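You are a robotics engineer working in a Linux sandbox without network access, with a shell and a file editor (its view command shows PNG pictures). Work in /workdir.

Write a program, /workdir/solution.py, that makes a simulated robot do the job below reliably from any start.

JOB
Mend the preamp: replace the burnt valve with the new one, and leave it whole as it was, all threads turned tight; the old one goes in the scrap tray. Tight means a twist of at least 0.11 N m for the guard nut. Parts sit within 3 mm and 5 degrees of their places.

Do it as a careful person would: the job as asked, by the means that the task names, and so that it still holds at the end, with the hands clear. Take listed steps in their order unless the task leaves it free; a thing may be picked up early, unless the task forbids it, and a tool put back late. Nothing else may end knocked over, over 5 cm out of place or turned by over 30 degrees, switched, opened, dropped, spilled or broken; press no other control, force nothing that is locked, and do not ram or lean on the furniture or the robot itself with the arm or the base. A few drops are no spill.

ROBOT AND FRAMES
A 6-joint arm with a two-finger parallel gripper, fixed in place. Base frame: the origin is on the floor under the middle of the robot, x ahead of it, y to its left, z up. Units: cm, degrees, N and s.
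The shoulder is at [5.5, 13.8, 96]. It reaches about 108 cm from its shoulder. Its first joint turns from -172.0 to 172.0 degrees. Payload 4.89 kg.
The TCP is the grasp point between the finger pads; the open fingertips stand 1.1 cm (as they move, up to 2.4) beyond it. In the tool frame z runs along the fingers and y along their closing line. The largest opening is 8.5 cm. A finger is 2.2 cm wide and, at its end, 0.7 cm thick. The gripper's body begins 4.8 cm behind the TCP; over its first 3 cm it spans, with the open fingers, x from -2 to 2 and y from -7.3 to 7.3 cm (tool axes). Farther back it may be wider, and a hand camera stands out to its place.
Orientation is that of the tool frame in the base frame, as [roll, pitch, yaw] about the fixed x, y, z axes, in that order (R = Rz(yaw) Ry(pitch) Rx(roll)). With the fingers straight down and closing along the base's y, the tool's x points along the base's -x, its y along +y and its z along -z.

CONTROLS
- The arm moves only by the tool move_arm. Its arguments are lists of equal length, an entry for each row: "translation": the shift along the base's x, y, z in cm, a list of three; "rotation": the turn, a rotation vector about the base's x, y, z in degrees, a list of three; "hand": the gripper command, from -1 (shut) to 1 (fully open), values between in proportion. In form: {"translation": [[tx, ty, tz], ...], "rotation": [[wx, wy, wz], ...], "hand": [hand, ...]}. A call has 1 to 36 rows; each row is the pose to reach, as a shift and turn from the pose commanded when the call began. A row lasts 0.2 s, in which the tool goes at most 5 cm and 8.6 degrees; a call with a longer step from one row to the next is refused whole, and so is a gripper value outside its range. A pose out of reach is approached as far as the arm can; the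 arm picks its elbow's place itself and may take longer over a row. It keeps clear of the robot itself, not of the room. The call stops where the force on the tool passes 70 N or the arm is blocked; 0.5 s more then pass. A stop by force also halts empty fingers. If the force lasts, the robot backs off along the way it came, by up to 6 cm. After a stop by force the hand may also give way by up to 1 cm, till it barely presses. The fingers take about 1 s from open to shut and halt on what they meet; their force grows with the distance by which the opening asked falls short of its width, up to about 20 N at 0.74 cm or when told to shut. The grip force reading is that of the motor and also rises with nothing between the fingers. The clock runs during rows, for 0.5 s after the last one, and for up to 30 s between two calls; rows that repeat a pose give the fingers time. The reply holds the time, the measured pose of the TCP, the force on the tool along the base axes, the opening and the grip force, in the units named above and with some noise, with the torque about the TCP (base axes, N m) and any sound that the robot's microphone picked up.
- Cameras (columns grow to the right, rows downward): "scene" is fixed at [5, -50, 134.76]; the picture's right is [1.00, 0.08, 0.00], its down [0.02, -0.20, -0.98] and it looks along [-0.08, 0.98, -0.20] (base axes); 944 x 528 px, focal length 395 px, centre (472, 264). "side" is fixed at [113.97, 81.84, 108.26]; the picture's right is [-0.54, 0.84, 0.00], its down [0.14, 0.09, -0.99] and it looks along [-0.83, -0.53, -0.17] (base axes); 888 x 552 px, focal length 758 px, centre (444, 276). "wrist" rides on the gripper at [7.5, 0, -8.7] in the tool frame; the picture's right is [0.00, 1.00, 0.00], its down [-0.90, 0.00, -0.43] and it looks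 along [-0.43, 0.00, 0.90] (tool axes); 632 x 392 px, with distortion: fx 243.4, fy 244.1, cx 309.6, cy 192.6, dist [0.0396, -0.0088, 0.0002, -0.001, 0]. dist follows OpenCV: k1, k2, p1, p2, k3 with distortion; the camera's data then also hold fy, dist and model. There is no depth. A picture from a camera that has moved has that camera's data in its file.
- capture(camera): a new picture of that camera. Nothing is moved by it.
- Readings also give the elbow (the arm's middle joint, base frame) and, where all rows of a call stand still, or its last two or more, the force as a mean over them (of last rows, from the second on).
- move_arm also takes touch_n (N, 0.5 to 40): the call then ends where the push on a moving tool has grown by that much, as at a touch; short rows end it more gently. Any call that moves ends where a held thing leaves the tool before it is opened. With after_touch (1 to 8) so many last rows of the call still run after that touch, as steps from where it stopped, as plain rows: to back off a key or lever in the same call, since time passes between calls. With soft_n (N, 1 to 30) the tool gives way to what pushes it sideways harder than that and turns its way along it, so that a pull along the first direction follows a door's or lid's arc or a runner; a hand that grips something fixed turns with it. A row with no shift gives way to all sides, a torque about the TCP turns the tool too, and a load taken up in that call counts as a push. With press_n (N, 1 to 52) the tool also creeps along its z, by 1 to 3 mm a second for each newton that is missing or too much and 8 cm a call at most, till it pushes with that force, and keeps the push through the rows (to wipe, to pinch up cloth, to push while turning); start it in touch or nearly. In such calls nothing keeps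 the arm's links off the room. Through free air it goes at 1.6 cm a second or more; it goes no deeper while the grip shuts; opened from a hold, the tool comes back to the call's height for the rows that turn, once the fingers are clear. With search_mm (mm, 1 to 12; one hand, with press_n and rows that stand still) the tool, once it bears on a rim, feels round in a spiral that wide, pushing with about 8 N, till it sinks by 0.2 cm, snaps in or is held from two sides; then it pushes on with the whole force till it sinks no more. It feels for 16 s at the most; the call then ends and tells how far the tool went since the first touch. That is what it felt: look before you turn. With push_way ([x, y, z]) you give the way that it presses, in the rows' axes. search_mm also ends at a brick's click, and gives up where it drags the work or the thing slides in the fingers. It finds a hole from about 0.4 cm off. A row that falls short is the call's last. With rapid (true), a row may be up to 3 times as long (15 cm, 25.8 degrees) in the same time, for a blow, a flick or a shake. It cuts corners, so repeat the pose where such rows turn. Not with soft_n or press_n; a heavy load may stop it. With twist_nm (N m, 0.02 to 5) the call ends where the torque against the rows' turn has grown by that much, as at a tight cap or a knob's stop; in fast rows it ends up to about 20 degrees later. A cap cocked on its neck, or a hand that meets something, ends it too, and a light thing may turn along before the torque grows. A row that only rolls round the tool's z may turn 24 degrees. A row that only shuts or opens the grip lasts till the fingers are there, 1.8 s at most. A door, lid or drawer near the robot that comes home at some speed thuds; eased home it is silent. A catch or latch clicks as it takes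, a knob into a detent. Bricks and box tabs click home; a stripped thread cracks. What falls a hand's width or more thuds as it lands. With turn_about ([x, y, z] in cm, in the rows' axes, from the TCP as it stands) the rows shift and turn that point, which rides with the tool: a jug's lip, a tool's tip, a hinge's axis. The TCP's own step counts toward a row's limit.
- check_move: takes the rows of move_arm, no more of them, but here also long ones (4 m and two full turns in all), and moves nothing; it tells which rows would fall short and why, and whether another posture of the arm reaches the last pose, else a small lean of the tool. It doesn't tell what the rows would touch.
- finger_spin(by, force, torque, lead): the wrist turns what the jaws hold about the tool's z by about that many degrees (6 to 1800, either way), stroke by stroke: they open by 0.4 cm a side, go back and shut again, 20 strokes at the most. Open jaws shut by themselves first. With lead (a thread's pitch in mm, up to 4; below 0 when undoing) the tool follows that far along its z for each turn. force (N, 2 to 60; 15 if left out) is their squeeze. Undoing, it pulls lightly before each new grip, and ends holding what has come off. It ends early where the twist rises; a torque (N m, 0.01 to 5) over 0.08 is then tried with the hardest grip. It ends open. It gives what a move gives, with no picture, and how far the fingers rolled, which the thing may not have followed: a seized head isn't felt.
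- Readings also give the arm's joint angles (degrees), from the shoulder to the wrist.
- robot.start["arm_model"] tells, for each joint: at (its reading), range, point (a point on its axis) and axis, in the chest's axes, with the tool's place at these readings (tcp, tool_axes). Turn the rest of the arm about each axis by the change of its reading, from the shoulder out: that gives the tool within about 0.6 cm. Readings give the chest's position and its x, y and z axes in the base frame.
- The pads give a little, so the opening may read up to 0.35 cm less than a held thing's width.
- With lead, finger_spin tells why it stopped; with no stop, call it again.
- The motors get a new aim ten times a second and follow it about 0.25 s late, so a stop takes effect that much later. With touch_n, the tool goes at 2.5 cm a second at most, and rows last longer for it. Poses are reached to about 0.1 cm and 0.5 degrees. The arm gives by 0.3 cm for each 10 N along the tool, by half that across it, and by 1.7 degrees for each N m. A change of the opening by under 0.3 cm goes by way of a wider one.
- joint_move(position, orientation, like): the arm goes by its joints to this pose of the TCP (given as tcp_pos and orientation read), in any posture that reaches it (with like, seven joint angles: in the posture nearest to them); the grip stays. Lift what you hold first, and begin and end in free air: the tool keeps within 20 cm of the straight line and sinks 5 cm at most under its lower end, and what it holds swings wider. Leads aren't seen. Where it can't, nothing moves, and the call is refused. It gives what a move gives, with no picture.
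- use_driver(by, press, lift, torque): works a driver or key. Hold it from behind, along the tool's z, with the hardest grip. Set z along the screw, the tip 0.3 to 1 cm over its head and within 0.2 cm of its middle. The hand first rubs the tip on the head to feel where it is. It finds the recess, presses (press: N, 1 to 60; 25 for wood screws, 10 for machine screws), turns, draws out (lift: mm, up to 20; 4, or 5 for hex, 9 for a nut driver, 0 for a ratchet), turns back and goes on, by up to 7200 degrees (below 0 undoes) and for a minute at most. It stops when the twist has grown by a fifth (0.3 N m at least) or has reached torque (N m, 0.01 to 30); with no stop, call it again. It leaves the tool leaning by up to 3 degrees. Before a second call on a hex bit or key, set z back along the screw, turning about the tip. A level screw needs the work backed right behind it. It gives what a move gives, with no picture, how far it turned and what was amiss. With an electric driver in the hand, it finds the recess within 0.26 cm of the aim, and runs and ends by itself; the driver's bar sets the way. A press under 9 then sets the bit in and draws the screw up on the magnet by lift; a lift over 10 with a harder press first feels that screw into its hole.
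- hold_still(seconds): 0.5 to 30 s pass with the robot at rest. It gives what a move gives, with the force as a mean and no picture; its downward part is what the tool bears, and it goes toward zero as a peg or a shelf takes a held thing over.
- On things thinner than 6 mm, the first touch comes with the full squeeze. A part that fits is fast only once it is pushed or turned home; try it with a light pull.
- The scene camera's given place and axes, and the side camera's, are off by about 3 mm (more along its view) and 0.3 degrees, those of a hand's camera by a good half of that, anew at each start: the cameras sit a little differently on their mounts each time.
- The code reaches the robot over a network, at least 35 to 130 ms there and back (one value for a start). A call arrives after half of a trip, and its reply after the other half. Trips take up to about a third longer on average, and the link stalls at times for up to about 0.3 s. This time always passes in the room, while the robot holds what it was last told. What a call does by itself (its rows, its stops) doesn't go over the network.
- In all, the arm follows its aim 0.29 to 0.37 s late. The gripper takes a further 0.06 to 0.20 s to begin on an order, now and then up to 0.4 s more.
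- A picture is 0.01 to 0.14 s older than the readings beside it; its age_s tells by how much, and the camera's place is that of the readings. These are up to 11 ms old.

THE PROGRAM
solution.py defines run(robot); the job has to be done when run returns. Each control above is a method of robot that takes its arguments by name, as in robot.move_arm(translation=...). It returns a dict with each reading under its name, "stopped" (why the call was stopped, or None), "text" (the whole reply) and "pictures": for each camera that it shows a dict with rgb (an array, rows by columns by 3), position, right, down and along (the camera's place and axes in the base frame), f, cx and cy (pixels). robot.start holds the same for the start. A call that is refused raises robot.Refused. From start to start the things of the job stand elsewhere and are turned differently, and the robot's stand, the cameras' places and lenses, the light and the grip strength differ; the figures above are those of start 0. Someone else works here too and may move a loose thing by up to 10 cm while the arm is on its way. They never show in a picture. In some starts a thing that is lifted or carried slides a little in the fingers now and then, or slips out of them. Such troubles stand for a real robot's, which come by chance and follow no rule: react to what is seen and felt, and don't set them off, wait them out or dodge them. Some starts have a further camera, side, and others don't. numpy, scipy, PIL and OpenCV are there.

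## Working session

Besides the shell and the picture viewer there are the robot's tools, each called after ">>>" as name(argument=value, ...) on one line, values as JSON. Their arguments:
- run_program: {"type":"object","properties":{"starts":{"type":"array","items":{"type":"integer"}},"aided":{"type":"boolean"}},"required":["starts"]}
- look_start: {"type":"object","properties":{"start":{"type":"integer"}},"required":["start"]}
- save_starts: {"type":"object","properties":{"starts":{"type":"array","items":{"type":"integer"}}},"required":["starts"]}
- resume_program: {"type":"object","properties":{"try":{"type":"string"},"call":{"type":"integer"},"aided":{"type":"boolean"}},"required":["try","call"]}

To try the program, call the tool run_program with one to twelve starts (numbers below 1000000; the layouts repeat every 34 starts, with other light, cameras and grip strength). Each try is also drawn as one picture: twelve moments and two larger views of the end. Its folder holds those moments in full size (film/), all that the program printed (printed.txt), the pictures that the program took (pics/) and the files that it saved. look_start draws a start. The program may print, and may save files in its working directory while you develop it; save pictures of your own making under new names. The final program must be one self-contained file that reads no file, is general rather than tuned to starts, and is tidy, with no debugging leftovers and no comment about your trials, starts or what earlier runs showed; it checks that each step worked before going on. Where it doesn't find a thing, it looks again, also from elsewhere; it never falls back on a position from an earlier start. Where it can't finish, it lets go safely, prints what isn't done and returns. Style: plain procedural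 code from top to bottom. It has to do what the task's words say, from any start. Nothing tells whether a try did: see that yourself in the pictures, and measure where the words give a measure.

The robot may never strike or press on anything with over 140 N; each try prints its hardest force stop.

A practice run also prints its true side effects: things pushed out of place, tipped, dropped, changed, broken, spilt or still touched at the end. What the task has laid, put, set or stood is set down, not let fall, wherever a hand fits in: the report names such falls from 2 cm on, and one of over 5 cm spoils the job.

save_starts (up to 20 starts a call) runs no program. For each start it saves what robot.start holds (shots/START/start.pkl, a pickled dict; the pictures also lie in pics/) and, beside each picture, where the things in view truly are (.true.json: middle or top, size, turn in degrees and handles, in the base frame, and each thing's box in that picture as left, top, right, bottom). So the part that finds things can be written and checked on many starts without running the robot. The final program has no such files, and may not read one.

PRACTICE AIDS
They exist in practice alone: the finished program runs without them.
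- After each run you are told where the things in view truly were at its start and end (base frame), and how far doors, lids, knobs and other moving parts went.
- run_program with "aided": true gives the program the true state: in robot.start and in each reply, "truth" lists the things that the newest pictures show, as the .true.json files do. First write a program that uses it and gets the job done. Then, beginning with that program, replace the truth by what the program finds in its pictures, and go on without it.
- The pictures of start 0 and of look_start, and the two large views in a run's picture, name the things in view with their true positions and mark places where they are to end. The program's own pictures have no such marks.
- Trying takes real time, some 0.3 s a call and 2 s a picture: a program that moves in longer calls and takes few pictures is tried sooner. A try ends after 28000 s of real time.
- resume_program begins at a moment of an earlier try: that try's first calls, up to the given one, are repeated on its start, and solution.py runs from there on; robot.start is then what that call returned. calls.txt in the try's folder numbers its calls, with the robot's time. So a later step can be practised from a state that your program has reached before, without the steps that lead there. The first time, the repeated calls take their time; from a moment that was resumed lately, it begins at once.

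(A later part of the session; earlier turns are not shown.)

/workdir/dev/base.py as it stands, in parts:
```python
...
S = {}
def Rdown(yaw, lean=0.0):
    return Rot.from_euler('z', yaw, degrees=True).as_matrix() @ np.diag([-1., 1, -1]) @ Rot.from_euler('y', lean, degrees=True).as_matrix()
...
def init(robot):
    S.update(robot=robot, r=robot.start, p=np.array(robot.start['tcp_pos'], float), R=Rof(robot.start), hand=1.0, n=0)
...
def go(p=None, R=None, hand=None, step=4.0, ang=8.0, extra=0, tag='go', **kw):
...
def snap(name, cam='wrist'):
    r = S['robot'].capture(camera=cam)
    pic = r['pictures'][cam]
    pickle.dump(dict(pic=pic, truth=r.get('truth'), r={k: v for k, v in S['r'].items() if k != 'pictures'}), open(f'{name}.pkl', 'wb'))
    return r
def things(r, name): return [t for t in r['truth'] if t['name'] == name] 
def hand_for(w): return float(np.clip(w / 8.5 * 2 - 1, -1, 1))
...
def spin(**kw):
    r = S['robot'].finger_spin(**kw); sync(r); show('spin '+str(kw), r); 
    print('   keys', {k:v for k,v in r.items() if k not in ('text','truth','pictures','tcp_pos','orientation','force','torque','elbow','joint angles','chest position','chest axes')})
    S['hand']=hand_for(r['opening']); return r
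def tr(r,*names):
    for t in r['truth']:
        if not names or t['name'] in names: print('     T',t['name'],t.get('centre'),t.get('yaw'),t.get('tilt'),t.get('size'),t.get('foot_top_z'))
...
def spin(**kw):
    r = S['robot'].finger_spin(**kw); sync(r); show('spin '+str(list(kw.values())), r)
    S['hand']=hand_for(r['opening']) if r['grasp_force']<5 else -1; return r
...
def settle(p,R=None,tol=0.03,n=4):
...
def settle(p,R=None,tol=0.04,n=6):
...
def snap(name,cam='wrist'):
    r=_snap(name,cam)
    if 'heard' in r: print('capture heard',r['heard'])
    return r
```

>>> resume_program(try="runs/006_start0", call=83, aided=true)

```text
start 0: the program ran to its end; ended at 582 s after 39 calls; force stops 0; side effects: pa burnt is still touched; picture: runs/012_start0/film.png
truly, at the start (base frame, cm): valve preamp middle [60.1, 46.7, 81.6], turned -79.0 degrees; valve shield middle [61.2, 43.4, 82.8], turned -79.0 degrees; valve guard middle [61.2, 43.4, 83.2], turned -79.0 degrees; new valve middle [71.9, 39.1, 79.2], turned -59.0 degrees; guard nut middle [60.5, 46.9, 87.1], turned -79.0 degrees; guard nut middle [61.9, 39.8, 87.1], turned -79.0 degrees; scrap top [42.7, 60.4, 76.4], turned -56.0 degrees; valve holder middle [73.8, 40.3, 76.6], turned -59.0 degrees
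truly, at the end (base frame, cm): valve preamp middle [60.1, 46.7, 81.6], turned -79.0 degrees; valve shield middle [76.1, 27.1, 78.9], turned -78.0 degrees; valve guard middle [88.0, 26.1, 79.3], turned -79.0 degrees; new valve middle [71.9, 39.1, 79.2], turned -59.0 degrees; guard nut middle [83.2, 19.0, 76.6], turned -82.0 degrees; guard nut middle [80.0, 22.0, 76.6], turned -82.0 degrees; burnt valve middle [61.2, 43.3, 83.2], turned -79.0 degrees; scrap top [42.7, 60.4, 76.4], turned -56.0 degrees; valve holder middle [73.8, 40.3, 76.6], turned -59.0 degrees; tool drawer middle [66.8, 43.5, 62.3], slid to 0.0 (shut 0.0, open 32.0); scrap tray middle [42.7, 60.4, 77.1], turned -56.0 degrees; pliers middle [63.5, 74.2, 76.8], turned -17.0 degrees; open pedal shell middle [84.5, 69.7, 77.8], turned -69.0 degrees; pedal circuit board middle [96.5, 61.2, 77.0], turned -41.0 degrees
truly, parts that move: tool drawer slides from 0 (shut) to 320 (open) mm: 0 at the start, 0 to 0 on the way, 0 at the end
   settle 5 [-0.04 -0.01  0.03] [0.1  0.02 0.3 ]
# grip 531.2 [61.24, 43.38, 85.78] [-180.0, -0.1, -79.3] F [0.01, 0.08, 0.07] T [0.0, 0.0, -0.02] w 2.89 20.1  
# pull 533.0 [61.13, 43.38, 85.99] [-180.0, 0.0, -79.3] F [-0.22, 0.31, 0.01] T [0.02, 0.02, -0.02] w 2.89 19.6  
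# pull 534.7 [61.2, 43.4, 86.18] [-180.0, -0.1, -79.3] F [-0.09, 0.17, -0.34] T [0.01, 0.02, -0.02] w 2.89 19.7  
# pull 536.5 [61.22, 43.4, 86.27] [-180.0, -0.1, -79.3] F [-0.07, 0.21, -0.14] T [0.03, 0.04, 0.0] w 2.89 20.0  
# pull 538.3 [61.2, 43.46, 86.47] [-180.0, -0.1, -79.3] F [0.13, -0.4, -0.24] T [-0.06, 0.01, -0.03] w 2.89 20.0  
# pull 540.0 [61.21, 43.38, 86.55] [-180.0, -0.1, -79.3] F [0.0, 0.18, -0.17] T [0.01, -0.01, -0.02] w 2.89 20.2  
# pull 541.8 [61.2, 43.37, 86.7] [-180.0, 0.0, -79.3] F [0.08, -0.1, -0.04] T [-0.01, 0.02, -0.03] w 2.89 19.9  
# pull 543.5 [61.13, 43.38, 86.96] [-180.0, 0.0, -79.3] F [0.05, -0.14, 0.04] T [0.02, 0.0, -0.04] w 2.89 19.7  
# go 555.5 [76.1, 27.12, 81.88] [-180.0, 0.0, -79.3] F [-0.7, -1.2, 0.9] T [0.03, 0.0, -0.02] w 2.89 19.8 stopped in row 9: TOUCH 
   settle 5 [-0.01  0.04  0.07] [ 0.  -0.   0.3]
# grip valve 572.3 [61.21, 43.44, 85.04] [180.0, 0.0, -78.8] F [0.06, 0.05, 0.28] T [0.0, -0.01, 0.04] w 2.09 20.2  
# pull 573.9 [61.21, 43.44, 85.04] [180.0, 0.0, -78.8] F [0.46, -0.05, 0.13] T [0.0, 0.0, 0.03] w 2.09 19.5  
# pull 575.4 [61.21, 43.44, 85.04] [180.0, 0.0, -78.8] F [0.3, 0.21, -3.0] T [-0.04, -0.02, 0.04] w 2.09 19.7  
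# pull 577.0 [61.16, 43.44, 85.3] [180.0, 0.0, -78.8] F [0.96, 0.06, -0.28] T [0.0, 0.0, -0.01] w 2.09 20.0  {'heard': 'pop'}
# pull 578.5 [61.14, 43.46, 85.39] [180.0, 0.0, -78.8] F [0.06, 0.22, 0.02] T [0.0, 0.01, 0.0] w 2.09 19.8  
# pull 580.1 [61.16, 43.4, 85.45] [180.0, 0.0, -78.8] F [0.04, 0.5, 0.14] T [0.01, -0.02, 0.01] w 2.09 19.8  
# pull 581.6 [61.16, 43.4, 85.55] [180.0, 0.0, -78.8] F [-0.09, -0.22, -0.2] T [-0.03, -0.03, -0.01] w 2.09 20.0
```

>>> resume_program(try="runs/009_start0", call=207, aided=true)

```text
start 0: the program ran to its end; ended at 765 s after 34 calls; force stops 0; side effects: pa valve is still touched; picture: runs/013_start0/film.png
truly, at the start (base frame, cm): valve preamp middle [60.1, 46.7, 81.6], turned -79.0 degrees; valve shield middle [61.2, 43.4, 82.8], turned -79.0 degrees; valve guard middle [61.2, 43.4, 83.2], turned -79.0 degrees; new valve middle [71.9, 39.1, 79.2], turned -59.0 degrees; guard nut middle [60.5, 46.9, 87.1], turned -79.0 degrees; guard nut middle [61.9, 39.8, 87.1], turned -79.0 degrees; scrap top [42.7, 60.4, 76.4], turned -56.0 degrees; valve holder middle [73.8, 40.3, 76.6], turned -59.0 degrees
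truly, at the end (base frame, cm): valve preamp middle [60.1, 46.7, 81.6], turned -79.0 degrees; valve shield middle [76.1, 27.0, 78.9], turned -79.0 degrees; valve guard middle [88.0, 26.1, 79.3], turned -79.0 degrees; new valve middle [61.2, 43.4, 83.1], turned -78.0 degrees; guard nut middle [83.2, 19.0, 76.6], turned -82.0 degrees; guard nut middle [80.0, 22.0, 76.6], turned -82.0 degrees; burnt valve middle [42.8, 60.4, 79.0], turned -169.0 degrees; scrap top [42.7, 60.4, 76.4], turned -56.0 degrees; valve holder middle [73.8, 40.3, 76.6], turned -59.0 degrees; tool drawer middle [66.8, 43.5, 62.3], slid to 0.0 (shut 0.0, open 32.0); scrap tray middle [42.7, 60.4, 77.1], turned -56.0 degrees; pliers middle [63.5, 74.2, 76.8], turned -17.0 degrees; open pedal shell middle [84.5, 69.7, 77.8], turned -69.0 degrees; pedal circuit board middle [96.5, 61.2, 77.0], turned -41.0 degrees
truly, parts that move: tool drawer slides from 0 (shut) to 320 (open) mm: 0 at the start, 0 to 0 on the way, 0 at the end
   settle 2 [-0.02 -0.02  0.04] [-0.18 -0.14  0.3 ]
# grip 716.2 [61.22, 43.39, 85.75] [179.9, 0.2, -79.2] F [-0.09, 0.18, 0.13] T [-0.02, -0.01, -0.04] w 2.89 20.0  
# pull 718.0 [61.21, 43.38, 85.91] [179.9, 0.2, -79.2] F [0.06, 0.1, 0.13] T [-0.07, 0.0, 0.0] w 2.89 20.2  
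# pull 719.7 [61.21, 43.3, 86.01] [179.9, 0.2, -79.2] F [0.01, -0.11, -0.31] T [0.01, -0.03, 0.01] w 2.89 19.9  
# pull 721.5 [61.2, 43.28, 86.19] [179.9, 0.2, -79.2] F [0.18, 0.18, 0.02] T [0.01, -0.03, 0.04] w 2.89 20.2  
# pull 723.2 [61.2, 43.27, 86.37] [179.9, 0.2, -79.2] F [-0.03, -0.13, -0.49] T [-0.01, -0.01, 0.02] w 2.89 19.4  
# pull 725.0 [61.2, 43.29, 86.47] [179.9, 0.2, -79.2] F [-0.16, -0.26, -0.16] T [-0.02, -0.01, 0.03] w 2.89 19.9  
# pull 726.8 [61.21, 43.29, 86.6] [179.9, 0.2, -79.2] F [0.04, -0.09, -0.25] T [0.0, 0.01, -0.02] w 2.89 19.6  
# pull 728.5 [61.21, 43.29, 86.76] [179.9, 0.2, -79.2] F [-0.05, 0.01, 0.03] T [0.0, 0.01, -0.01] w 2.89 19.5  
# go 740.2 [76.16, 27.03, 81.84] [-179.9, 0.2, -79.2] F [0.2, 0.4, 1.0] T [0.02, -0.01, -0.03] w 2.89 19.5 stopped in row 7: TOUCH 
   settle 5 [0.   0.03 0.  ] [ 0.14 -0.18 -0.1 ]
# grip valve 755.5 [61.22, 43.34, 85.01] [179.8, -0.1, -78.9] F [0.86, 0.16, 0.04] T [0.01, -0.02, 0.02] w 2.08 19.5  
# pull 757.1 [61.22, 43.34, 85.01] [179.8, -0.1, -78.9] F [1.13, 0.07, 0.35] T [0.01, -0.01, 0.0] w 2.08 19.5  
# pull 758.7 [61.23, 43.34, 85.01] [179.8, -0.1, -78.9] F [0.42, 0.09, -2.58] T [0.04, -0.02, -0.01] w 2.08 19.8  
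# pull 760.2 [61.16, 43.36, 85.17] [179.8, -0.1, -78.9] F [0.67, 0.14, -0.46] T [-0.04, -0.04, 0.04] w 2.08 19.7  {'heard': 'pop'}
# pull 761.8 [61.16, 43.36, 85.27] [179.8, -0.1, -78.9] F [0.25, 0.12, -0.19] T [0.01, 0.0, -0.01] w 2.08 19.9  
# pull 763.4 [61.17, 43.37, 85.38] [179.8, -0.1, -78.9] F [0.1, 0.08, -0.12] T [0.0, -0.02, 0.02] w 2.08 19.9  
# pull 764.9 [61.17, 43.37, 85.38] [179.8, -0.1, -78.9] F [0.03, 0.11, -0.08] T [-0.03, 0.02, 0.03] w 2.08 19.8
```

```bash
cd /workdir; cat > dev/e11.py <<'E'
def run(robot):
    init(robot); S['hand']=hand_for(5)
    c=np.array([61.2,43.37,0]); R=Rdown(101)
    go([88,26.07,97],R,hand=hand_for(7)); go([88,26.07,88]); snap('d0'); settle([88.02,26.07,82.6],R); go(hand=-1,extra=2,tag='grip')
    go([88,26,98]); go(c+[0,0,98]); settle(c+[0,0,95],R); q=snap('d1'); tr(q,'valve guard')
    go(S['p']+[0,0,-7.2],step=.25,touch_n=2,tag='dn'); q=snap('d2'); tr(q,'valve guard')
    for dx,dy in [(0,0),(.1,0),(-.1,0),(0,.1),(0,-.1),(.17,0),(-.17,0),(0,.17),(0,-.17),(0,0)]:
        settle(c+[dx,dy,87.6],R)
        r=go(S['p']+[0,0,-1.2],step=.1,touch_n=2,tag=f'try {dx} {dy}')
        q=snap('d3'); tr(q,'valve guard')
        if (dx,dy)!=(0,0) or not 'once' in S: go(c+[dx,dy,87.6]); S['once']=1
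    go(hand=hand_for(7),extra=1); go(c+[0,0,97]);q=snap('d4'); tr(q,'valve guard')
E
cat dev/base.py dev/e11.py > solution.py
```

```text
(no output)
```

>>> resume_program(try="runs/009_start0", call=207, aided=true)

```text
start 0: the program ran to its end; ended at 802 s after 78 calls; force stops 0; side effects: none; picture: runs/014_start0/film.png
truly, at the start (base frame, cm): valve preamp middle [60.1, 46.7, 81.6], turned -79.0 degrees; valve shield middle [61.2, 43.4, 82.8], turned -79.0 degrees; valve guard middle [61.2, 43.4, 83.2], turned -79.0 degrees; new valve middle [71.9, 39.1, 79.2], turned -59.0 degrees; guard nut middle [60.5, 46.9, 87.1], turned -79.0 degrees; guard nut middle [61.9, 39.8, 87.1], turned -79.0 degrees; scrap top [42.7, 60.4, 76.4], turned -56.0 degrees; valve holder middle [73.8, 40.3, 76.6], turned -59.0 degrees
truly, at the end (base frame, cm): valve preamp middle [60.1, 46.7, 81.6], turned -79.0 degrees; valve shield middle [61.2, 43.4, 82.8], turned -79.0 degrees; valve guard middle [61.2, 43.3, 83.2], turned -79.0 degrees; guard nut middle [83.2, 19.0, 76.6], turned -82.0 degrees; guard nut middle [80.0, 22.0, 76.6], turned -82.0 degrees; burnt valve middle [42.8, 60.4, 79.0], turned -169.0 degrees; scrap top [42.7, 60.4, 76.4], turned -56.0 degrees; valve holder middle [73.8, 40.3, 76.6], turned -59.0 degrees; scrap tray middle [42.7, 60.4, 77.1], turned -56.0 degrees; tool drawer middle [66.8, 43.5, 62.3], slid to 0.0 (shut 0.0, open 32.0); pliers middle [63.5, 74.2, 76.8], turned -17.0 degrees; open pedal shell middle [84.5, 69.7, 77.8], turned -69.0 degrees; pedal circuit board middle [96.5, 61.2, 77.0], turned -41.0 degrees
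truly, parts that move: tool drawer slides from 0 (shut) to 320 (open) mm: 0 at the start, 0 to 0 on the way, 0 at the end
 [9.2, 4.8, 6.6] [79.9, 86.6]
   settle 0 [0.   0.03 0.  ] [ 0.04  0.31 -0.  ]
# try 0.1 0 747.7 [61.29, 43.34, 87.58] [-179.8, -0.1, -79.0] F [-0.4, 0.3, -1.1] T [0.01, -0.02, 0.01] w 4.81 19.7 stopped in row 3: TOUCH 
     T valve guard [61.3, 43.3, 84.3] -79.0 0 [9.2, 4.8, 6.6] [80.9, 87.6]
   settle 2 [-0.02  0.03 -0.06] [ 0.06 -0.29 -0.  ]
# try -0.1 0 753.8 [61.13, 43.33, 87.43] [179.7, 0.0, -79.0] F [1.2, 0.6, -0.8] T [0.0, 0.01, 0.06] w 4.81 19.9 stopped in row 4: TOUCH 
     T valve guard [61.1, 43.3, 84.1] -79.0 0 [9.2, 4.8, 6.6] [80.8, 87.4]
   settle 1 [ 0.01  0.   -0.02] [-0.06  0.29 -0.2 ]
# try 0 0.1 759.1 [61.22, 43.49, 87.44] [-179.7, 0.0, -78.8] F [0.7, -0.8, -0.4] T [0.02, 0.0, 0.01] w 4.81 19.7 stopped in row 5: TOUCH 
     T valve guard [61.2, 43.5, 84.1] -79.0 0 [9.2, 4.8, 6.6] [80.8, 87.4]
   settle 5 [-0.06 -0.08  0.04] [-0.02  0.1   0.2 ]
# try 0 -0.1 769.7 [61.13, 43.26, 87.58] [-179.9, 0.0, -79.1] F [-0.7, 0.7, -1.3] T [-0.03, 0.02, -0.04] w 4.81 19.7 stopped in row 2: TOUCH 
     T valve guard [61.2, 43.3, 84.2] -79.0 0 [9.2, 4.8, 6.6] [80.9, 87.5]
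   settle 0 [ 0.02 -0.02 -0.01] [-0.02  0.1  -0.3 ]
# try 0.17 0 773.2 [61.37, 43.39, 87.62] [-179.9, -0.1, -78.7] F [-0.9, 0.0, -0.5] T [-0.03, 0.04, 0.0] w 4.81 19.8 stopped in row 2: TOUCH 
     T valve guard [61.4, 43.4, 84.3] -79.0 0 [9.2, 4.8, 6.6] [81.0, 87.6]
   settle 2 [-0.03 -0.01 -0.02] [ 0.14 -0.18  0.  ]
# try -0.17 0 779.2 [61.1, 43.37, 87.6] [179.8, -0.1, -79.0] F [1.0, -0.1, -0.4] T [-0.05, -0.02, 0.03] w 4.81 19.0 stopped in row 3: TOUCH 
     T valve guard [61.1, 43.3, 84.3] -79.0 0 [9.2, 4.8, 6.6] [80.9, 87.6]
   settle 2 [ 0.   -0.03 -0.04] [ 0.16 -0.28  0.1 ]
# try 0 0.17 785.2 [61.24, 43.52, 87.57] [179.7, -0.2, -79.1] F [0.4, -1.0, 0.1] T [-0.05, 0.01, 0.01] w 4.81 19.6 stopped in row 3: TOUCH 
     T valve guard [61.2, 43.5, 84.2] -79.0 0 [9.2, 4.8, 6.6] [80.9, 87.6]
   settle 1 [-0.02 -0.02 -0.03] [0.16 0.23 0.1 ]
# try 0 -0.17 790.2 [61.23, 43.29, 87.52] [-179.8, -0.1, -79.1] F [-0.1, 1.2, -1.1] T [0.04, 0.01, -0.01] w 4.81 19.4 stopped in row 4: TOUCH 
     T valve guard [61.2, 43.3, 84.2] -79.0 0 [9.2, 4.8, 6.6] [80.9, 87.5]
   settle 2 [ 0.    0.03 -0.03] [0.16 0.23 0.1 ]
# try 0 0 798.4 [61.14, 43.3, 86.59] [-179.8, -0.1, -79.1] F [-0.1, 0.0, -1.0] T [0.01, 0.0, -0.01] w 4.81 19.6 stopped in row 13: TOUCH 
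     T valve guard [61.2, 43.3, 83.3] -79.0 0 [9.2, 4.8, 6.6] [79.9, 86.6]
     T valve guard [61.2, 43.3, 83.2] -79.0 0 [9.2, 4.8, 6.6] [79.9, 86.5]
```

```bash
cd /workdir; R=$(ls -d runs/* | tail -1); head -n 21 $R/printed.txt; tail -2 $R/calls.txt
```

```text
   settle 5 [ 0.01 -0.03 -0.03] [ 0.22 -0.06  0.  ]
# grip 722.5 [88.02, 26.09, 82.63] [179.9, -0.2, -79.0] F [-0.21, -0.08, 0.02] T [0.05, -0.02, 0.0] w 4.81 19.4  
   settle 4 [-0.01  0.03 -0.03] [ 0.22 -0.06  0.  ]
     T valve guard [61.2, 43.3, 91.7] -79.0 0 [9.2, 4.8, 6.6] [88.4, 95.0]
# dn 739.3 [61.22, 43.5, 87.82] [179.9, -0.2, -79.0] F [0.2, -0.1, -1.9] T [-0.02, -0.02, -0.01] w 4.81 20.0  
     T valve guard [61.2, 43.5, 84.5] -79.0 0 [9.2, 4.8, 6.6] [81.2, 87.8]
   settle 0 [-0.04  0.    0.03] [-0.29 -0.06 -0.  ]
# try 0 0 744.1 [61.23, 43.31, 86.57] [179.9, 0.2, -79.0] F [0.0, 0.5, 0.4] T [-0.09, -0.01, 0.0] w 4.81 19.7 stopped in row 13: TOUCH 
     T valve guard [61.2, 43.3, 83.2] -79.0 0 [9.2, 4.8, 6.6] [79.9, 86.6]
   settle 0 [0.   0.03 0.  ] [ 0.04  0.31 -0.  ]
# try 0.1 0 747.7 [61.29, 43.34, 87.58] [-179.8, -0.1, -79.0] F [-0.4, 0.3, -1.1] T [0.01, -0.02, 0.01] w 4.81 19.7 stopped in row 3: TOUCH 
     T valve guard [61.3, 43.3, 84.3] -79.0 0 [9.2, 4.8, 6.6] [80.9, 87.6]
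   settle 2 [-0.02  0.03 -0.06] [ 0.06 -0.29 -0.  ]
# try -0.1 0 753.8 [61.13, 43.33, 87.43] [179.7, 0.0, -79.0] F [1.2, 0.6, -0.8] T [0.0, 0.01, 0.06] w 4.81 19.9 stopped in row 4: TOUCH 
     T valve guard [61.1, 43.3, 84.1] -79.0 0 [9.2, 4.8, 6.6] [80.8, 87.4]
   settle 1 [ 0.01  0.   -0.02] [-0.06  0.29 -0.2 ]
# try 0 0.1 759.1 [61.22, 43.49, 87.44] [-179.7, 0.0, -78.8] F [0.7, -0.8, -0.4] T [0.02, 0.0, 0.01] w 4.81 19.7 stopped in row 5: TOUCH 
     T valve guard [61.2, 43.5, 84.1] -79.0 0 [9.2, 4.8, 6.6] [80.8, 87.4]
   settle 5 [-0.06 -0.08  0.04] [-0.02  0.1   0.2 ]
# try 0 -0.1 769.7 [61.13, 43.26, 87.58] [-179.9, 0.0, -79.1] F [-0.7, 0.7, -1.3] T [-0.03, 0.02, -0.04] w 4.81 19.7 stopped in row 2: TOUCH 
     T valve guard [61.2, 43.3, 84.2] -79.0 0 [9.2, 4.8, 6.6] [80.9, 87.5]
284 801.4 s move_arm
285 801.5 s capture
```

```bash
cd /workdir; cat > dev/e12.py <<'E'
def run(robot):
    init(robot); S['hand']=hand_for(7)
    c=np.array([61.2,43.37,0]); R=Rdown(101); u=np.array([np.cos(np.radians(-79)),np.sin(np.radians(-79)),0])
    s=c+3.6*u
    go([80,22,97],R,hand=hand_for(3)); go([80,22,83]); snap('d0'); settle([80,22,78.6],R); go(hand=-1,extra=2,tag='grip')
    go([80,22,95]); go(s+[0,0,95]); settle(s+[0,0,90.3],R); q=snap('d1'); tr(q,'guard nut')
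    for dx,dy in [(0,0),(.1,0),(-.1,0),(0,.1),(0,-.1),(0,0)]:
        settle(s+[dx,dy,90.1],R)
        r=go(S['p']+[0,0,-1.0],step=.1,touch_n=3,tag=f'try {dx} {dy}')
        q=snap('d3'); print([t['centre'] for t in things(q,'guard nut') if t['centre'][2]>80])
        if (dx,dy)!=(0,0) or not 'once' in S: go(s+[dx,dy,90.1]); S['once']=1
    for k in range(5):
        r=spin(by=900,force=15,lead=0.8,torque=0.13)
        q=snap(f'c{k}'); print([(t['centre'],t['yaw'],t['tilt']) for t in things(q,'guard nut') if t['centre'][2]>80])
        if r['stopped']: break
E
cat dev/base.py dev/e12.py > solution.py
```

```text
(no output)
```

>>> resume_program(try="runs/014_start0", call=284, aided=true)

```text
start 0: the program ran to its end; ended at 890 s after 60 calls; force stops 0; side effects: none; picture: runs/015_start0/film.png
truly, at the start (base frame, cm): valve preamp middle [60.1, 46.7, 81.6], turned -79.0 degrees; valve shield middle [61.2, 43.4, 82.8], turned -79.0 degrees; valve guard middle [61.2, 43.4, 83.2], turned -79.0 degrees; new valve middle [71.9, 39.1, 79.2], turned -59.0 degrees; guard nut middle [60.5, 46.9, 87.1], turned -79.0 degrees; guard nut middle [61.9, 39.8, 87.1], turned -79.0 degrees; scrap top [42.7, 60.4, 76.4], turned -56.0 degrees; valve holder middle [73.8, 40.3, 76.6], turned -59.0 degrees
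truly, at the end (base frame, cm): valve preamp middle [60.2, 46.7, 81.6], turned -78.0 degrees; valve shield middle [61.4, 43.4, 82.8], turned -78.0 degrees; valve guard middle [61.3, 43.3, 83.2], turned -78.0 degrees; guard nut middle [83.2, 19.0, 76.6], turned -82.0 degrees; guard nut middle [62.1, 39.8, 87.6], turned 126.0 degrees; burnt valve middle [42.8, 60.4, 79.0], turned -169.0 degrees; scrap top [42.7, 60.4, 76.4], turned -56.0 degrees; valve holder middle [73.8, 40.3, 76.6], turned -59.0 degrees; tool drawer middle [66.8, 43.5, 62.3], slid to 0.0 (shut 0.0, open 32.0); scrap tray middle [42.7, 60.4, 77.1], turned -56.0 degrees; pliers middle [63.5, 74.2, 76.8], turned -17.0 degrees; open pedal shell middle [84.5, 69.7, 77.8], turned -69.0 degrees; pedal circuit board middle [96.5, 61.2, 77.0], turned -41.0 degrees
truly, parts that move: tool drawer slides from 0 (shut) to 320 (open) mm: 0 at the start, 0 to 0 on the way, 0 at the end
   settle 0 [0.   0.04 0.04] [-0.1  -0.02 -0.  ]
# grip 808.8 [80.0, 21.96, 78.58] [-180.0, 0.1, -79.0] F [0.03, -0.12, 0.15] T [0.01, -0.02, 0.02] w 1.7 19.6  
   settle 5 [0.08 0.07 0.02] [-0.06 -0.22 -0.  ]
     T guard nut [83.2, 19.0, 76.6] -82.0 0 [1.7, 1.7, 1.2] [76.0, 77.2]
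     T guard nut [61.8, 39.8, 88.3] -82.0 0 [1.7, 1.7, 1.2] [87.7, 88.9]
   settle 5 [0.05 0.02 0.01] [-0.16 -0.23  0.1 ]
# try 0 0 831.7 [61.94, 39.79, 89.55] [179.8, 0.0, -79.1] F [-0.3, -0.4, -0.3] T [-0.04, -0.03, -0.03] w 1.7 20.3 stopped in row 7: TOUCH 
[[61.9, 39.8, 87.6]]
   settle 1 [ 0.02  0.02 -0.02] [-0.17  0.37  0.  ]
# try 0.1 0 837.4 [61.93, 39.79, 89.55] [-179.7, 0.0, -79.0] F [1.0, -0.6, -2.4] T [-0.01, 0.04, 0.02] w 1.7 19.8 stopped in row 7: TOUCH 
[[61.9, 39.8, 87.6]]
   settle 5 [0.01 0.06 0.04] [-0.04  0.2  -0.  ]
# try -0.1 0 848.5 [61.68, 39.83, 89.89] [179.7, 0.0, -79.0] F [0.4, 0.4, 0.7] T [-0.01, 0.0, 0.0] w 1.7 20.1 stopped in row 5: TOUCH 
[[61.7, 39.8, 87.9]]
   settle 5 [-0.03  0.01 -0.03] [-0.04  0.2  -0.  ]
# try 0 0.1 858.4 [61.86, 39.91, 89.87] [-179.8, 0.0, -79.0] F [0.8, 0.9, 0.1] T [0.0, -0.04, -0.01] w 1.7 19.3 stopped in row 6: TOUCH 
[[61.9, 39.9, 87.9]]
   settle 0 [0.01 0.02 0.  ] [-0.04  0.2  -0.  ]
# try 0 -0.1 862.3 [61.88, 39.77, 89.88] [-179.8, 0.0, -79.0] F [0.0, -0.3, 0.2] T [-0.02, -0.02, 0.0] w 1.7 19.6 stopped in row 5: TOUCH 
[[61.9, 39.8, 87.9]]
   settle 2 [ 0.02 -0.02 -0.08] [-0.02  0.1  -0.  ]
# try 0 0 868.9 [61.88, 39.96, 89.89] [-179.9, 0.0, -79.0] F [-0.6, -0.5, -0.5] T [0.03, 0.0, 0.01] w 1.7 19.4 stopped in row 6: TOUCH 
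[[61.9, 40.0, 87.9]]
# spin [900, 15, 0.8, 0.13] 890.3 [62.12, 39.68, 90.57] [-179.6, -0.2, -129.0] F [0.13, 0.1, 0.54] T [0.0, 0.04, 0.01] w 0.01 16.2 the grip shut on nothing {'fingers rolled': 230.0, 'strokes': 2}
[([62.1, 39.8, 87.6], 126.0, 0)]
```

```bash
cd /workdir; cat > dev/e13.py <<'E'
def run(robot):
    init(robot); S['hand']=hand_for(7)
    c=np.array([61.2,43.37,0]); R=Rdown(101); u=np.array([np.cos(np.radians(-79)),np.sin(np.radians(-79)),0])
    s=c+3.6*u
    go([80,22,97],R,hand=hand_for(3)); go([80,22,83]); snap('d0'); settle([80,22,78.6],R); go(hand=-1,extra=2,tag='grip')
    go([80,22,95]); go(s+[0,0,95]); settle(s+[0,0,90.3],R); q=snap('d1')
    for k in range(8):
        settle(s+[0,0,90.0],R)
        r=go(S['p']+[0,0,-1.0],step=.1,touch_n=3,tag=f'try')
        if r['tcp_pos'][2]<89.7: break
        go(s+[0,0,90.1])
    for k in range(5):
        r=spin(by=900,force=15,lead=0.8,torque=0.13)
        q=snap(f'c{k}'); print([(t['centre'],t['yaw'],t['tilt']) for t in things(q,'guard nut') if t['centre'][2]>80])
        if r['stopped']: break
    go(S['p']+[0,0,3]);q=snap('e')
E
cat dev/base.py dev/e13.py > solution.py
```

```text
(no output)
```

>>> resume_program(try="runs/014_start0", call=284, aided=true)

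```text
start 0: the program ran to its end; ended at 988 s after 35 calls; force stops 0; side effects: none; picture: runs/016_start0/film.png
truly, at the start (base frame, cm): valve preamp middle [60.1, 46.7, 81.6], turned -79.0 degrees; valve shield middle [61.2, 43.4, 82.8], turned -79.0 degrees; valve guard middle [61.2, 43.4, 83.2], turned -79.0 degrees; new valve middle [71.9, 39.1, 79.2], turned -59.0 degrees; guard nut middle [60.5, 46.9, 87.1], turned -79.0 degrees; guard nut middle [61.9, 39.8, 87.1], turned -79.0 degrees; scrap top [42.7, 60.4, 76.4], turned -56.0 degrees; valve holder middle [73.8, 40.3, 76.6], turned -59.0 degrees
truly, at the end (base frame, cm): valve preamp middle [60.1, 46.7, 81.6], turned -79.0 degrees; valve shield middle [61.2, 43.4, 82.8], turned -79.0 degrees; valve guard middle [61.2, 43.3, 83.2], turned -79.0 degrees; guard nut middle [83.2, 19.0, 76.6], turned -82.0 degrees; guard nut middle [61.9, 39.8, 87.1], turned -94.0 degrees; burnt valve middle [42.8, 60.4, 79.0], turned -169.0 degrees; scrap top [42.7, 60.4, 76.4], turned -56.0 degrees; valve holder middle [73.8, 40.3, 76.6], turned -59.0 degrees; tool drawer middle [66.8, 43.5, 62.3], slid to 0.0 (shut 0.0, open 32.0); scrap tray middle [42.7, 60.4, 77.1], turned -56.0 degrees; pliers middle [63.5, 74.2, 76.8], turned -17.0 degrees; open pedal shell middle [84.5, 69.7, 77.8], turned -69.0 degrees; pedal circuit board middle [96.5, 61.2, 77.0], turned -41.0 degrees
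truly, parts that move: tool drawer slides from 0 (shut) to 320 (open) mm: 0 at the start, 0 to 0 on the way, 0 at the end
   settle 4 [ 0.02  0.01 -0.09] [-0.1  -0.02 -0.  ]
# grip 813.5 [79.98, 21.99, 78.68] [-180.0, 0.1, -79.0] F [0.05, 0.12, -0.07] T [0.0, -0.01, -0.02] w 1.69 20.1  
   settle 5 [-0.02  0.04 -0.01] [ 0.06 -0.29  0.1 ]
   settle 5 [-0.01  0.06  0.01] [ 0.06 -0.29  0.1 ]
# try 836.2 [61.89, 39.86, 89.64] [179.7, 0.0, -79.0] F [0.4, -0.6, 0.4] T [-0.01, -0.04, 0.02] w 1.69 20.1 stopped in row 6: TOUCH 
# spin [900, 15, 0.8, 0.13] 889.0 [61.89, 39.86, 89.46] [179.5, -0.2, 101.3] F [-0.02, -0.51, -0.03] T [0.0, -0.01, -0.03] w 2.58 0.1  {'fingers rolled': 900.0, 'strokes': 6}
[([61.9, 39.8, 87.4], 99.0, 0)]
# spin [900, 15, 0.8, 0.13] 950.6 [61.88, 39.82, 89.34] [179.6, 0.4, 101.2] F [0.04, 0.1, -0.04] T [0.01, -0.01, 0.02] w 2.58 0.1  {'fingers rolled': 900.0, 'strokes': 6}
[([61.9, 39.8, 87.2], -82.0, 0)]
# spin [900, 15, 0.8, 0.13] 987.1 [61.87, 39.85, 89.26] [179.8, 0.8, 129.9] F [0.18, 0.09, -0.15] T [0.01, 0.01, 0.02] w 2.68 0.1 the twist at the wrist rose to the torque asked for {'fingers rolled': 353.0, 'strokes': 4}
[([61.9, 39.8, 87.1], -94.0, 0)]
```

```bash
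cd /workdir; cat > dev/e14.py <<'E'
def run(robot):
    init(robot); S['hand']=hand_for(2.7)
    def st():
        q=snap('c'); print([(t['name'],t['centre'],t['yaw']) for t in q['truth'] if t['name'] in('guard nut','valve preamp') and t['centre'][2]>80])
    go(hand=-1,extra=2)
    for k in range(8):
        go(R=Rot.from_euler('z',-1.5,degrees=True).as_matrix()@S['R'],extra=2)
        ts=[robot.hold_still(seconds=.5)['torque'][2] for i in range(4)]
        print(S['r']['orientation'],np.round(np.mean(ts),3),ts); st()
    go(hand=hand_for(2.7),extra=1)
    for tq in (.13,.16,.2,.25,.3,.4,.6):
        r=spin(by=120,force=15,lead=0.8,torque=tq); st()
E
cat dev/base.py dev/e14.py > solution.py; tail -4 runs/016_start0/calls.txt
```

```text
316 987.1 s finger_spin
317 987.2 s capture
318 988.1 s move_arm
319 988.2 s capture
```

>>> resume_program(try="runs/016_start0", call=316, aided=true)

```text
start 0: the program ran to its end; ended at 1163 s after 64 calls; force stops 0; side effects: none; picture: runs/017_start0/film.png
truly, at the start (base frame, cm): valve preamp middle [60.1, 46.7, 81.6], turned -79.0 degrees; valve shield middle [61.2, 43.4, 82.8], turned -79.0 degrees; valve guard middle [61.2, 43.4, 83.2], turned -79.0 degrees; new valve middle [71.9, 39.1, 79.2], turned -59.0 degrees; guard nut middle [60.5, 46.9, 87.1], turned -79.0 degrees; guard nut middle [61.9, 39.8, 87.1], turned -79.0 degrees; scrap top [42.7, 60.4, 76.4], turned -56.0 degrees; valve holder middle [73.8, 40.3, 76.6], turned -59.0 degrees
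truly, at the end (base frame, cm): valve preamp middle [60.1, 46.7, 81.6], turned -79.0 degrees; valve shield middle [61.2, 43.4, 82.8], turned -79.0 degrees; valve guard middle [61.2, 43.3, 83.2], turned -79.0 degrees; guard nut middle [83.2, 19.0, 76.6], turned -82.0 degrees; guard nut middle [61.9, 39.8, 87.1], turned -102.0 degrees; burnt valve middle [42.8, 60.4, 79.0], turned -169.0 degrees; scrap top [42.7, 60.4, 76.4], turned -56.0 degrees; valve holder middle [73.8, 40.3, 76.6], turned -59.0 degrees; tool drawer middle [66.8, 43.5, 62.3], slid to 0.0 (shut 0.0, open 32.0); scrap tray middle [42.7, 60.4, 77.1], turned -56.0 degrees; pliers middle [63.5, 74.2, 76.8], turned -17.0 degrees; open pedal shell middle [84.5, 69.7, 77.8], turned -69.0 degrees; pedal circuit board middle [96.5, 61.2, 77.0], turned -41.0 degrees
truly, parts that move: tool drawer slides from 0 (shut) to 320 (open) mm: 0 at the start, 0 to 0 on the way, 0 at the end
e preamp', [60.1, 46.7, 81.6], -79.0), ('guard nut', [61.9, 39.8, 87.1], -96.0)]
[179.6, 0.8, 120.4] 0.048 [0.06, 0.04, 0.06, 0.03]
[('valve preamp', [60.1, 46.7, 81.6], -79.0), ('guard nut', [61.9, 39.8, 87.1], -97.0)]
[179.5, 0.8, 118.9] 0.06 [0.09, 0.06, 0.03, 0.06]
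[('valve preamp', [60.1, 46.7, 81.6], -79.0), ('guard nut', [61.9, 39.8, 87.1], -97.0)]
[179.5, 0.8, 117.5] 0.038 [0.02, 0.01, 0.07, 0.05]
[('valve preamp', [60.1, 46.7, 81.6], -79.0), ('guard nut', [61.9, 39.8, 87.1], -97.0)]
[179.5, 0.8, 116.0] 0.022 [0.03, 0.01, 0.05, 0.0]
[('valve preamp', [60.1, 46.7, 81.6], -79.0), ('guard nut', [61.9, 39.8, 87.1], -97.0)]
# spin [120, 15, 0.8, 0.13] 1050.1 [61.87, 39.84, 89.24] [179.7, 0.8, 95.1] F [-0.09, 0.0, 0.09] T [-0.02, -0.02, 0.03] w 2.6 0.0 the twist at the wrist rose to the torque asked for {'fingers rolled': 19.0, 'strokes': 2}
[('valve preamp', [60.1, 46.7, 81.6], -79.0), ('guard nut', [61.9, 39.8, 87.1], -98.0)]
# spin [120, 15, 0.8, 0.16] 1084.9 [61.86, 39.87, 89.21] [179.5, 1.1, 83.8] F [0.09, 0.2, -0.13] T [-0.01, -0.01, 0.01] w 2.6 0.0  {'fingers rolled': 120.0, 'strokes': 4}
[('valve preamp', [60.1, 46.7, 81.6], -79.0), ('guard nut', [61.9, 39.8, 87.1], -99.0)]
# spin [120, 15, 0.8, 0.2] 1101.5 [61.86, 39.87, 89.2] [179.3, 1.2, 84.0] F [-0.02, 0.15, -0.12] T [-0.02, 0.0, 0.02] w 2.6 0.1  {'fingers rolled': 120.0, 'strokes': 2}
[('valve preamp', [60.1, 46.7, 81.6], -79.0), ('guard nut', [61.9, 39.8, 87.1], -100.0)]
# spin [120, 15, 0.8, 0.25] 1116.8 [61.87, 39.87, 89.21] [179.7, 1.0, 84.3] F [-0.19, -0.01, 0.16] T [-0.05, 0.0, -0.01] w 2.6 0.1  {'fingers rolled': 120.0, 'strokes': 2}
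[('valve preamp', [60.1, 46.7, 81.6], -79.0), ('guard nut', [61.9, 39.8, 87.1], -100.0)]
# spin [120, 15, 0.8, 0.3] 1132.2 [61.86, 39.87, 89.21] [179.5, 1.0, 84.4] F [0.06, 0.07, 0.17] T [0.01, -0.01, -0.02] w 2.6 0.1  {'fingers rolled': 120.0, 'strokes': 2}
[('valve preamp', [60.1, 46.7, 81.6], -79.0), ('guard nut', [61.9, 39.8, 87.1], -101.0)]
# spin [120, 15, 0.8, 0.4] 1147.6 [61.86, 39.89, 89.21] [179.4, 0.9, 84.7] F [0.15, -0.02, -0.08] T [-0.01, -0.01, -0.01] w 2.6 0.0  {'fingers rolled': 120.0, 'strokes': 2}
[('valve preamp', [60.1, 46.7, 81.6], -79.0), ('guard nut', [61.9, 39.8, 87.1], -101.0)]
# spin [120, 15, 0.8, 0.6] 1163.0 [61.84, 39.81, 89.17] [179.5, 1.0, 84.9] F [0.01, 0.04, -0.08] T [0.0, 0.02, 0.01] w 2.6 0.0  {'fingers rolled': 120.0, 'strokes': 2}
[('valve preamp', [60.1, 46.7, 81.6], -79.0), ('guard nut', [61.9, 39.8, 87.1], -102.0)]
```

```bash
cd /workdir; R=$(ls -d runs/* | tail -1); head -n 16 $R/printed.txt
```

```text
[179.7, 0.8, 126.2] 0.025 [0.04, 0.01, 0.04, 0.01]
[('valve preamp', [60.1, 46.7, 81.6], -79.0), ('guard nut', [61.9, 39.8, 87.1], -95.0)]
[179.8, 0.8, 124.9] 0.04 [0.04, 0.05, 0.02, 0.05]
[('valve preamp', [60.1, 46.7, 81.6], -79.0), ('guard nut', [61.9, 39.8, 87.1], -96.0)]
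[179.8, 0.8, 123.5] 0.04 [0.03, 0.05, 0.03, 0.05]
[('valve preamp', [60.1, 46.7, 81.6], -79.0), ('guard nut', [61.9, 39.8, 87.1], -96.0)]
[179.9, 0.8, 122.0] 0.048 [0.05, 0.07, 0.05, 0.02]
[('valve preamp', [60.1, 46.7, 81.6], -79.0), ('guard nut', [61.9, 39.8, 87.1], -96.0)]
[179.6, 0.8, 120.4] 0.048 [0.06, 0.04, 0.06, 0.03]
[('valve preamp', [60.1, 46.7, 81.6], -79.0), ('guard nut', [61.9, 39.8, 87.1], -97.0)]
[179.5, 0.8, 118.9] 0.06 [0.09, 0.06, 0.03, 0.06]
[('valve preamp', [60.1, 46.7, 81.6], -79.0), ('guard nut', [61.9, 39.8, 87.1], -97.0)]
[179.5, 0.8, 117.5] 0.038 [0.02, 0.01, 0.07, 0.05]
[('valve preamp', [60.1, 46.7, 81.6], -79.0), ('guard nut', [61.9, 39.8, 87.1], -97.0)]
[179.5, 0.8, 116.0] 0.022 [0.03, 0.01, 0.05, 0.0]
[('valve preamp', [60.1, 46.7, 81.6], -79.0), ('guard nut', [61.9, 39.8, 87.1], -97.0)]
```

```bash
cd /workdir; cat > dev/e15.py <<'E'
def run(robot):
    init(robot)
    go([S['p'][0],S['p'][1],112]); go([62,42,112],Rdown(40),extra=2); q=snap('s0')
    go([75,30,112],Rdown(40),extra=2); snap('s1')
    go([68,48,108],Rdown(40),extra=2); q=snap('s2')
    g=things(q,'valve guard')[0]; c=np.array(g['centre']); c[2]=0; th=g['yaw']
    for i,(dy,z,off) in enumerate([(90,98,0),(0,92,0),(90,91,0),(90,91,5),(170,92,0),(170,99,0)]):
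        a=np.radians(th+dy)
        go(c+[off*np.cos(a),off*np.sin(a),z],Rdown(th+dy),extra=2); q=snap(f'k{i}')
    go(c+[0,0,100],Rdown(45))
    go(hand=-1,extra=2,tag='shut'); go(hand=1)
    v=things(q,'new valve')
    if v:
        v=np.array(v[0]['centre']); v[2]=0
        go(v+[0,0,95],extra=2); snap('v0')
        go(v+[4,4,93],extra=2); snap('v1')
E
cat dev/base.py dev/e15.py > solution.py
```

```text
(no output)
```

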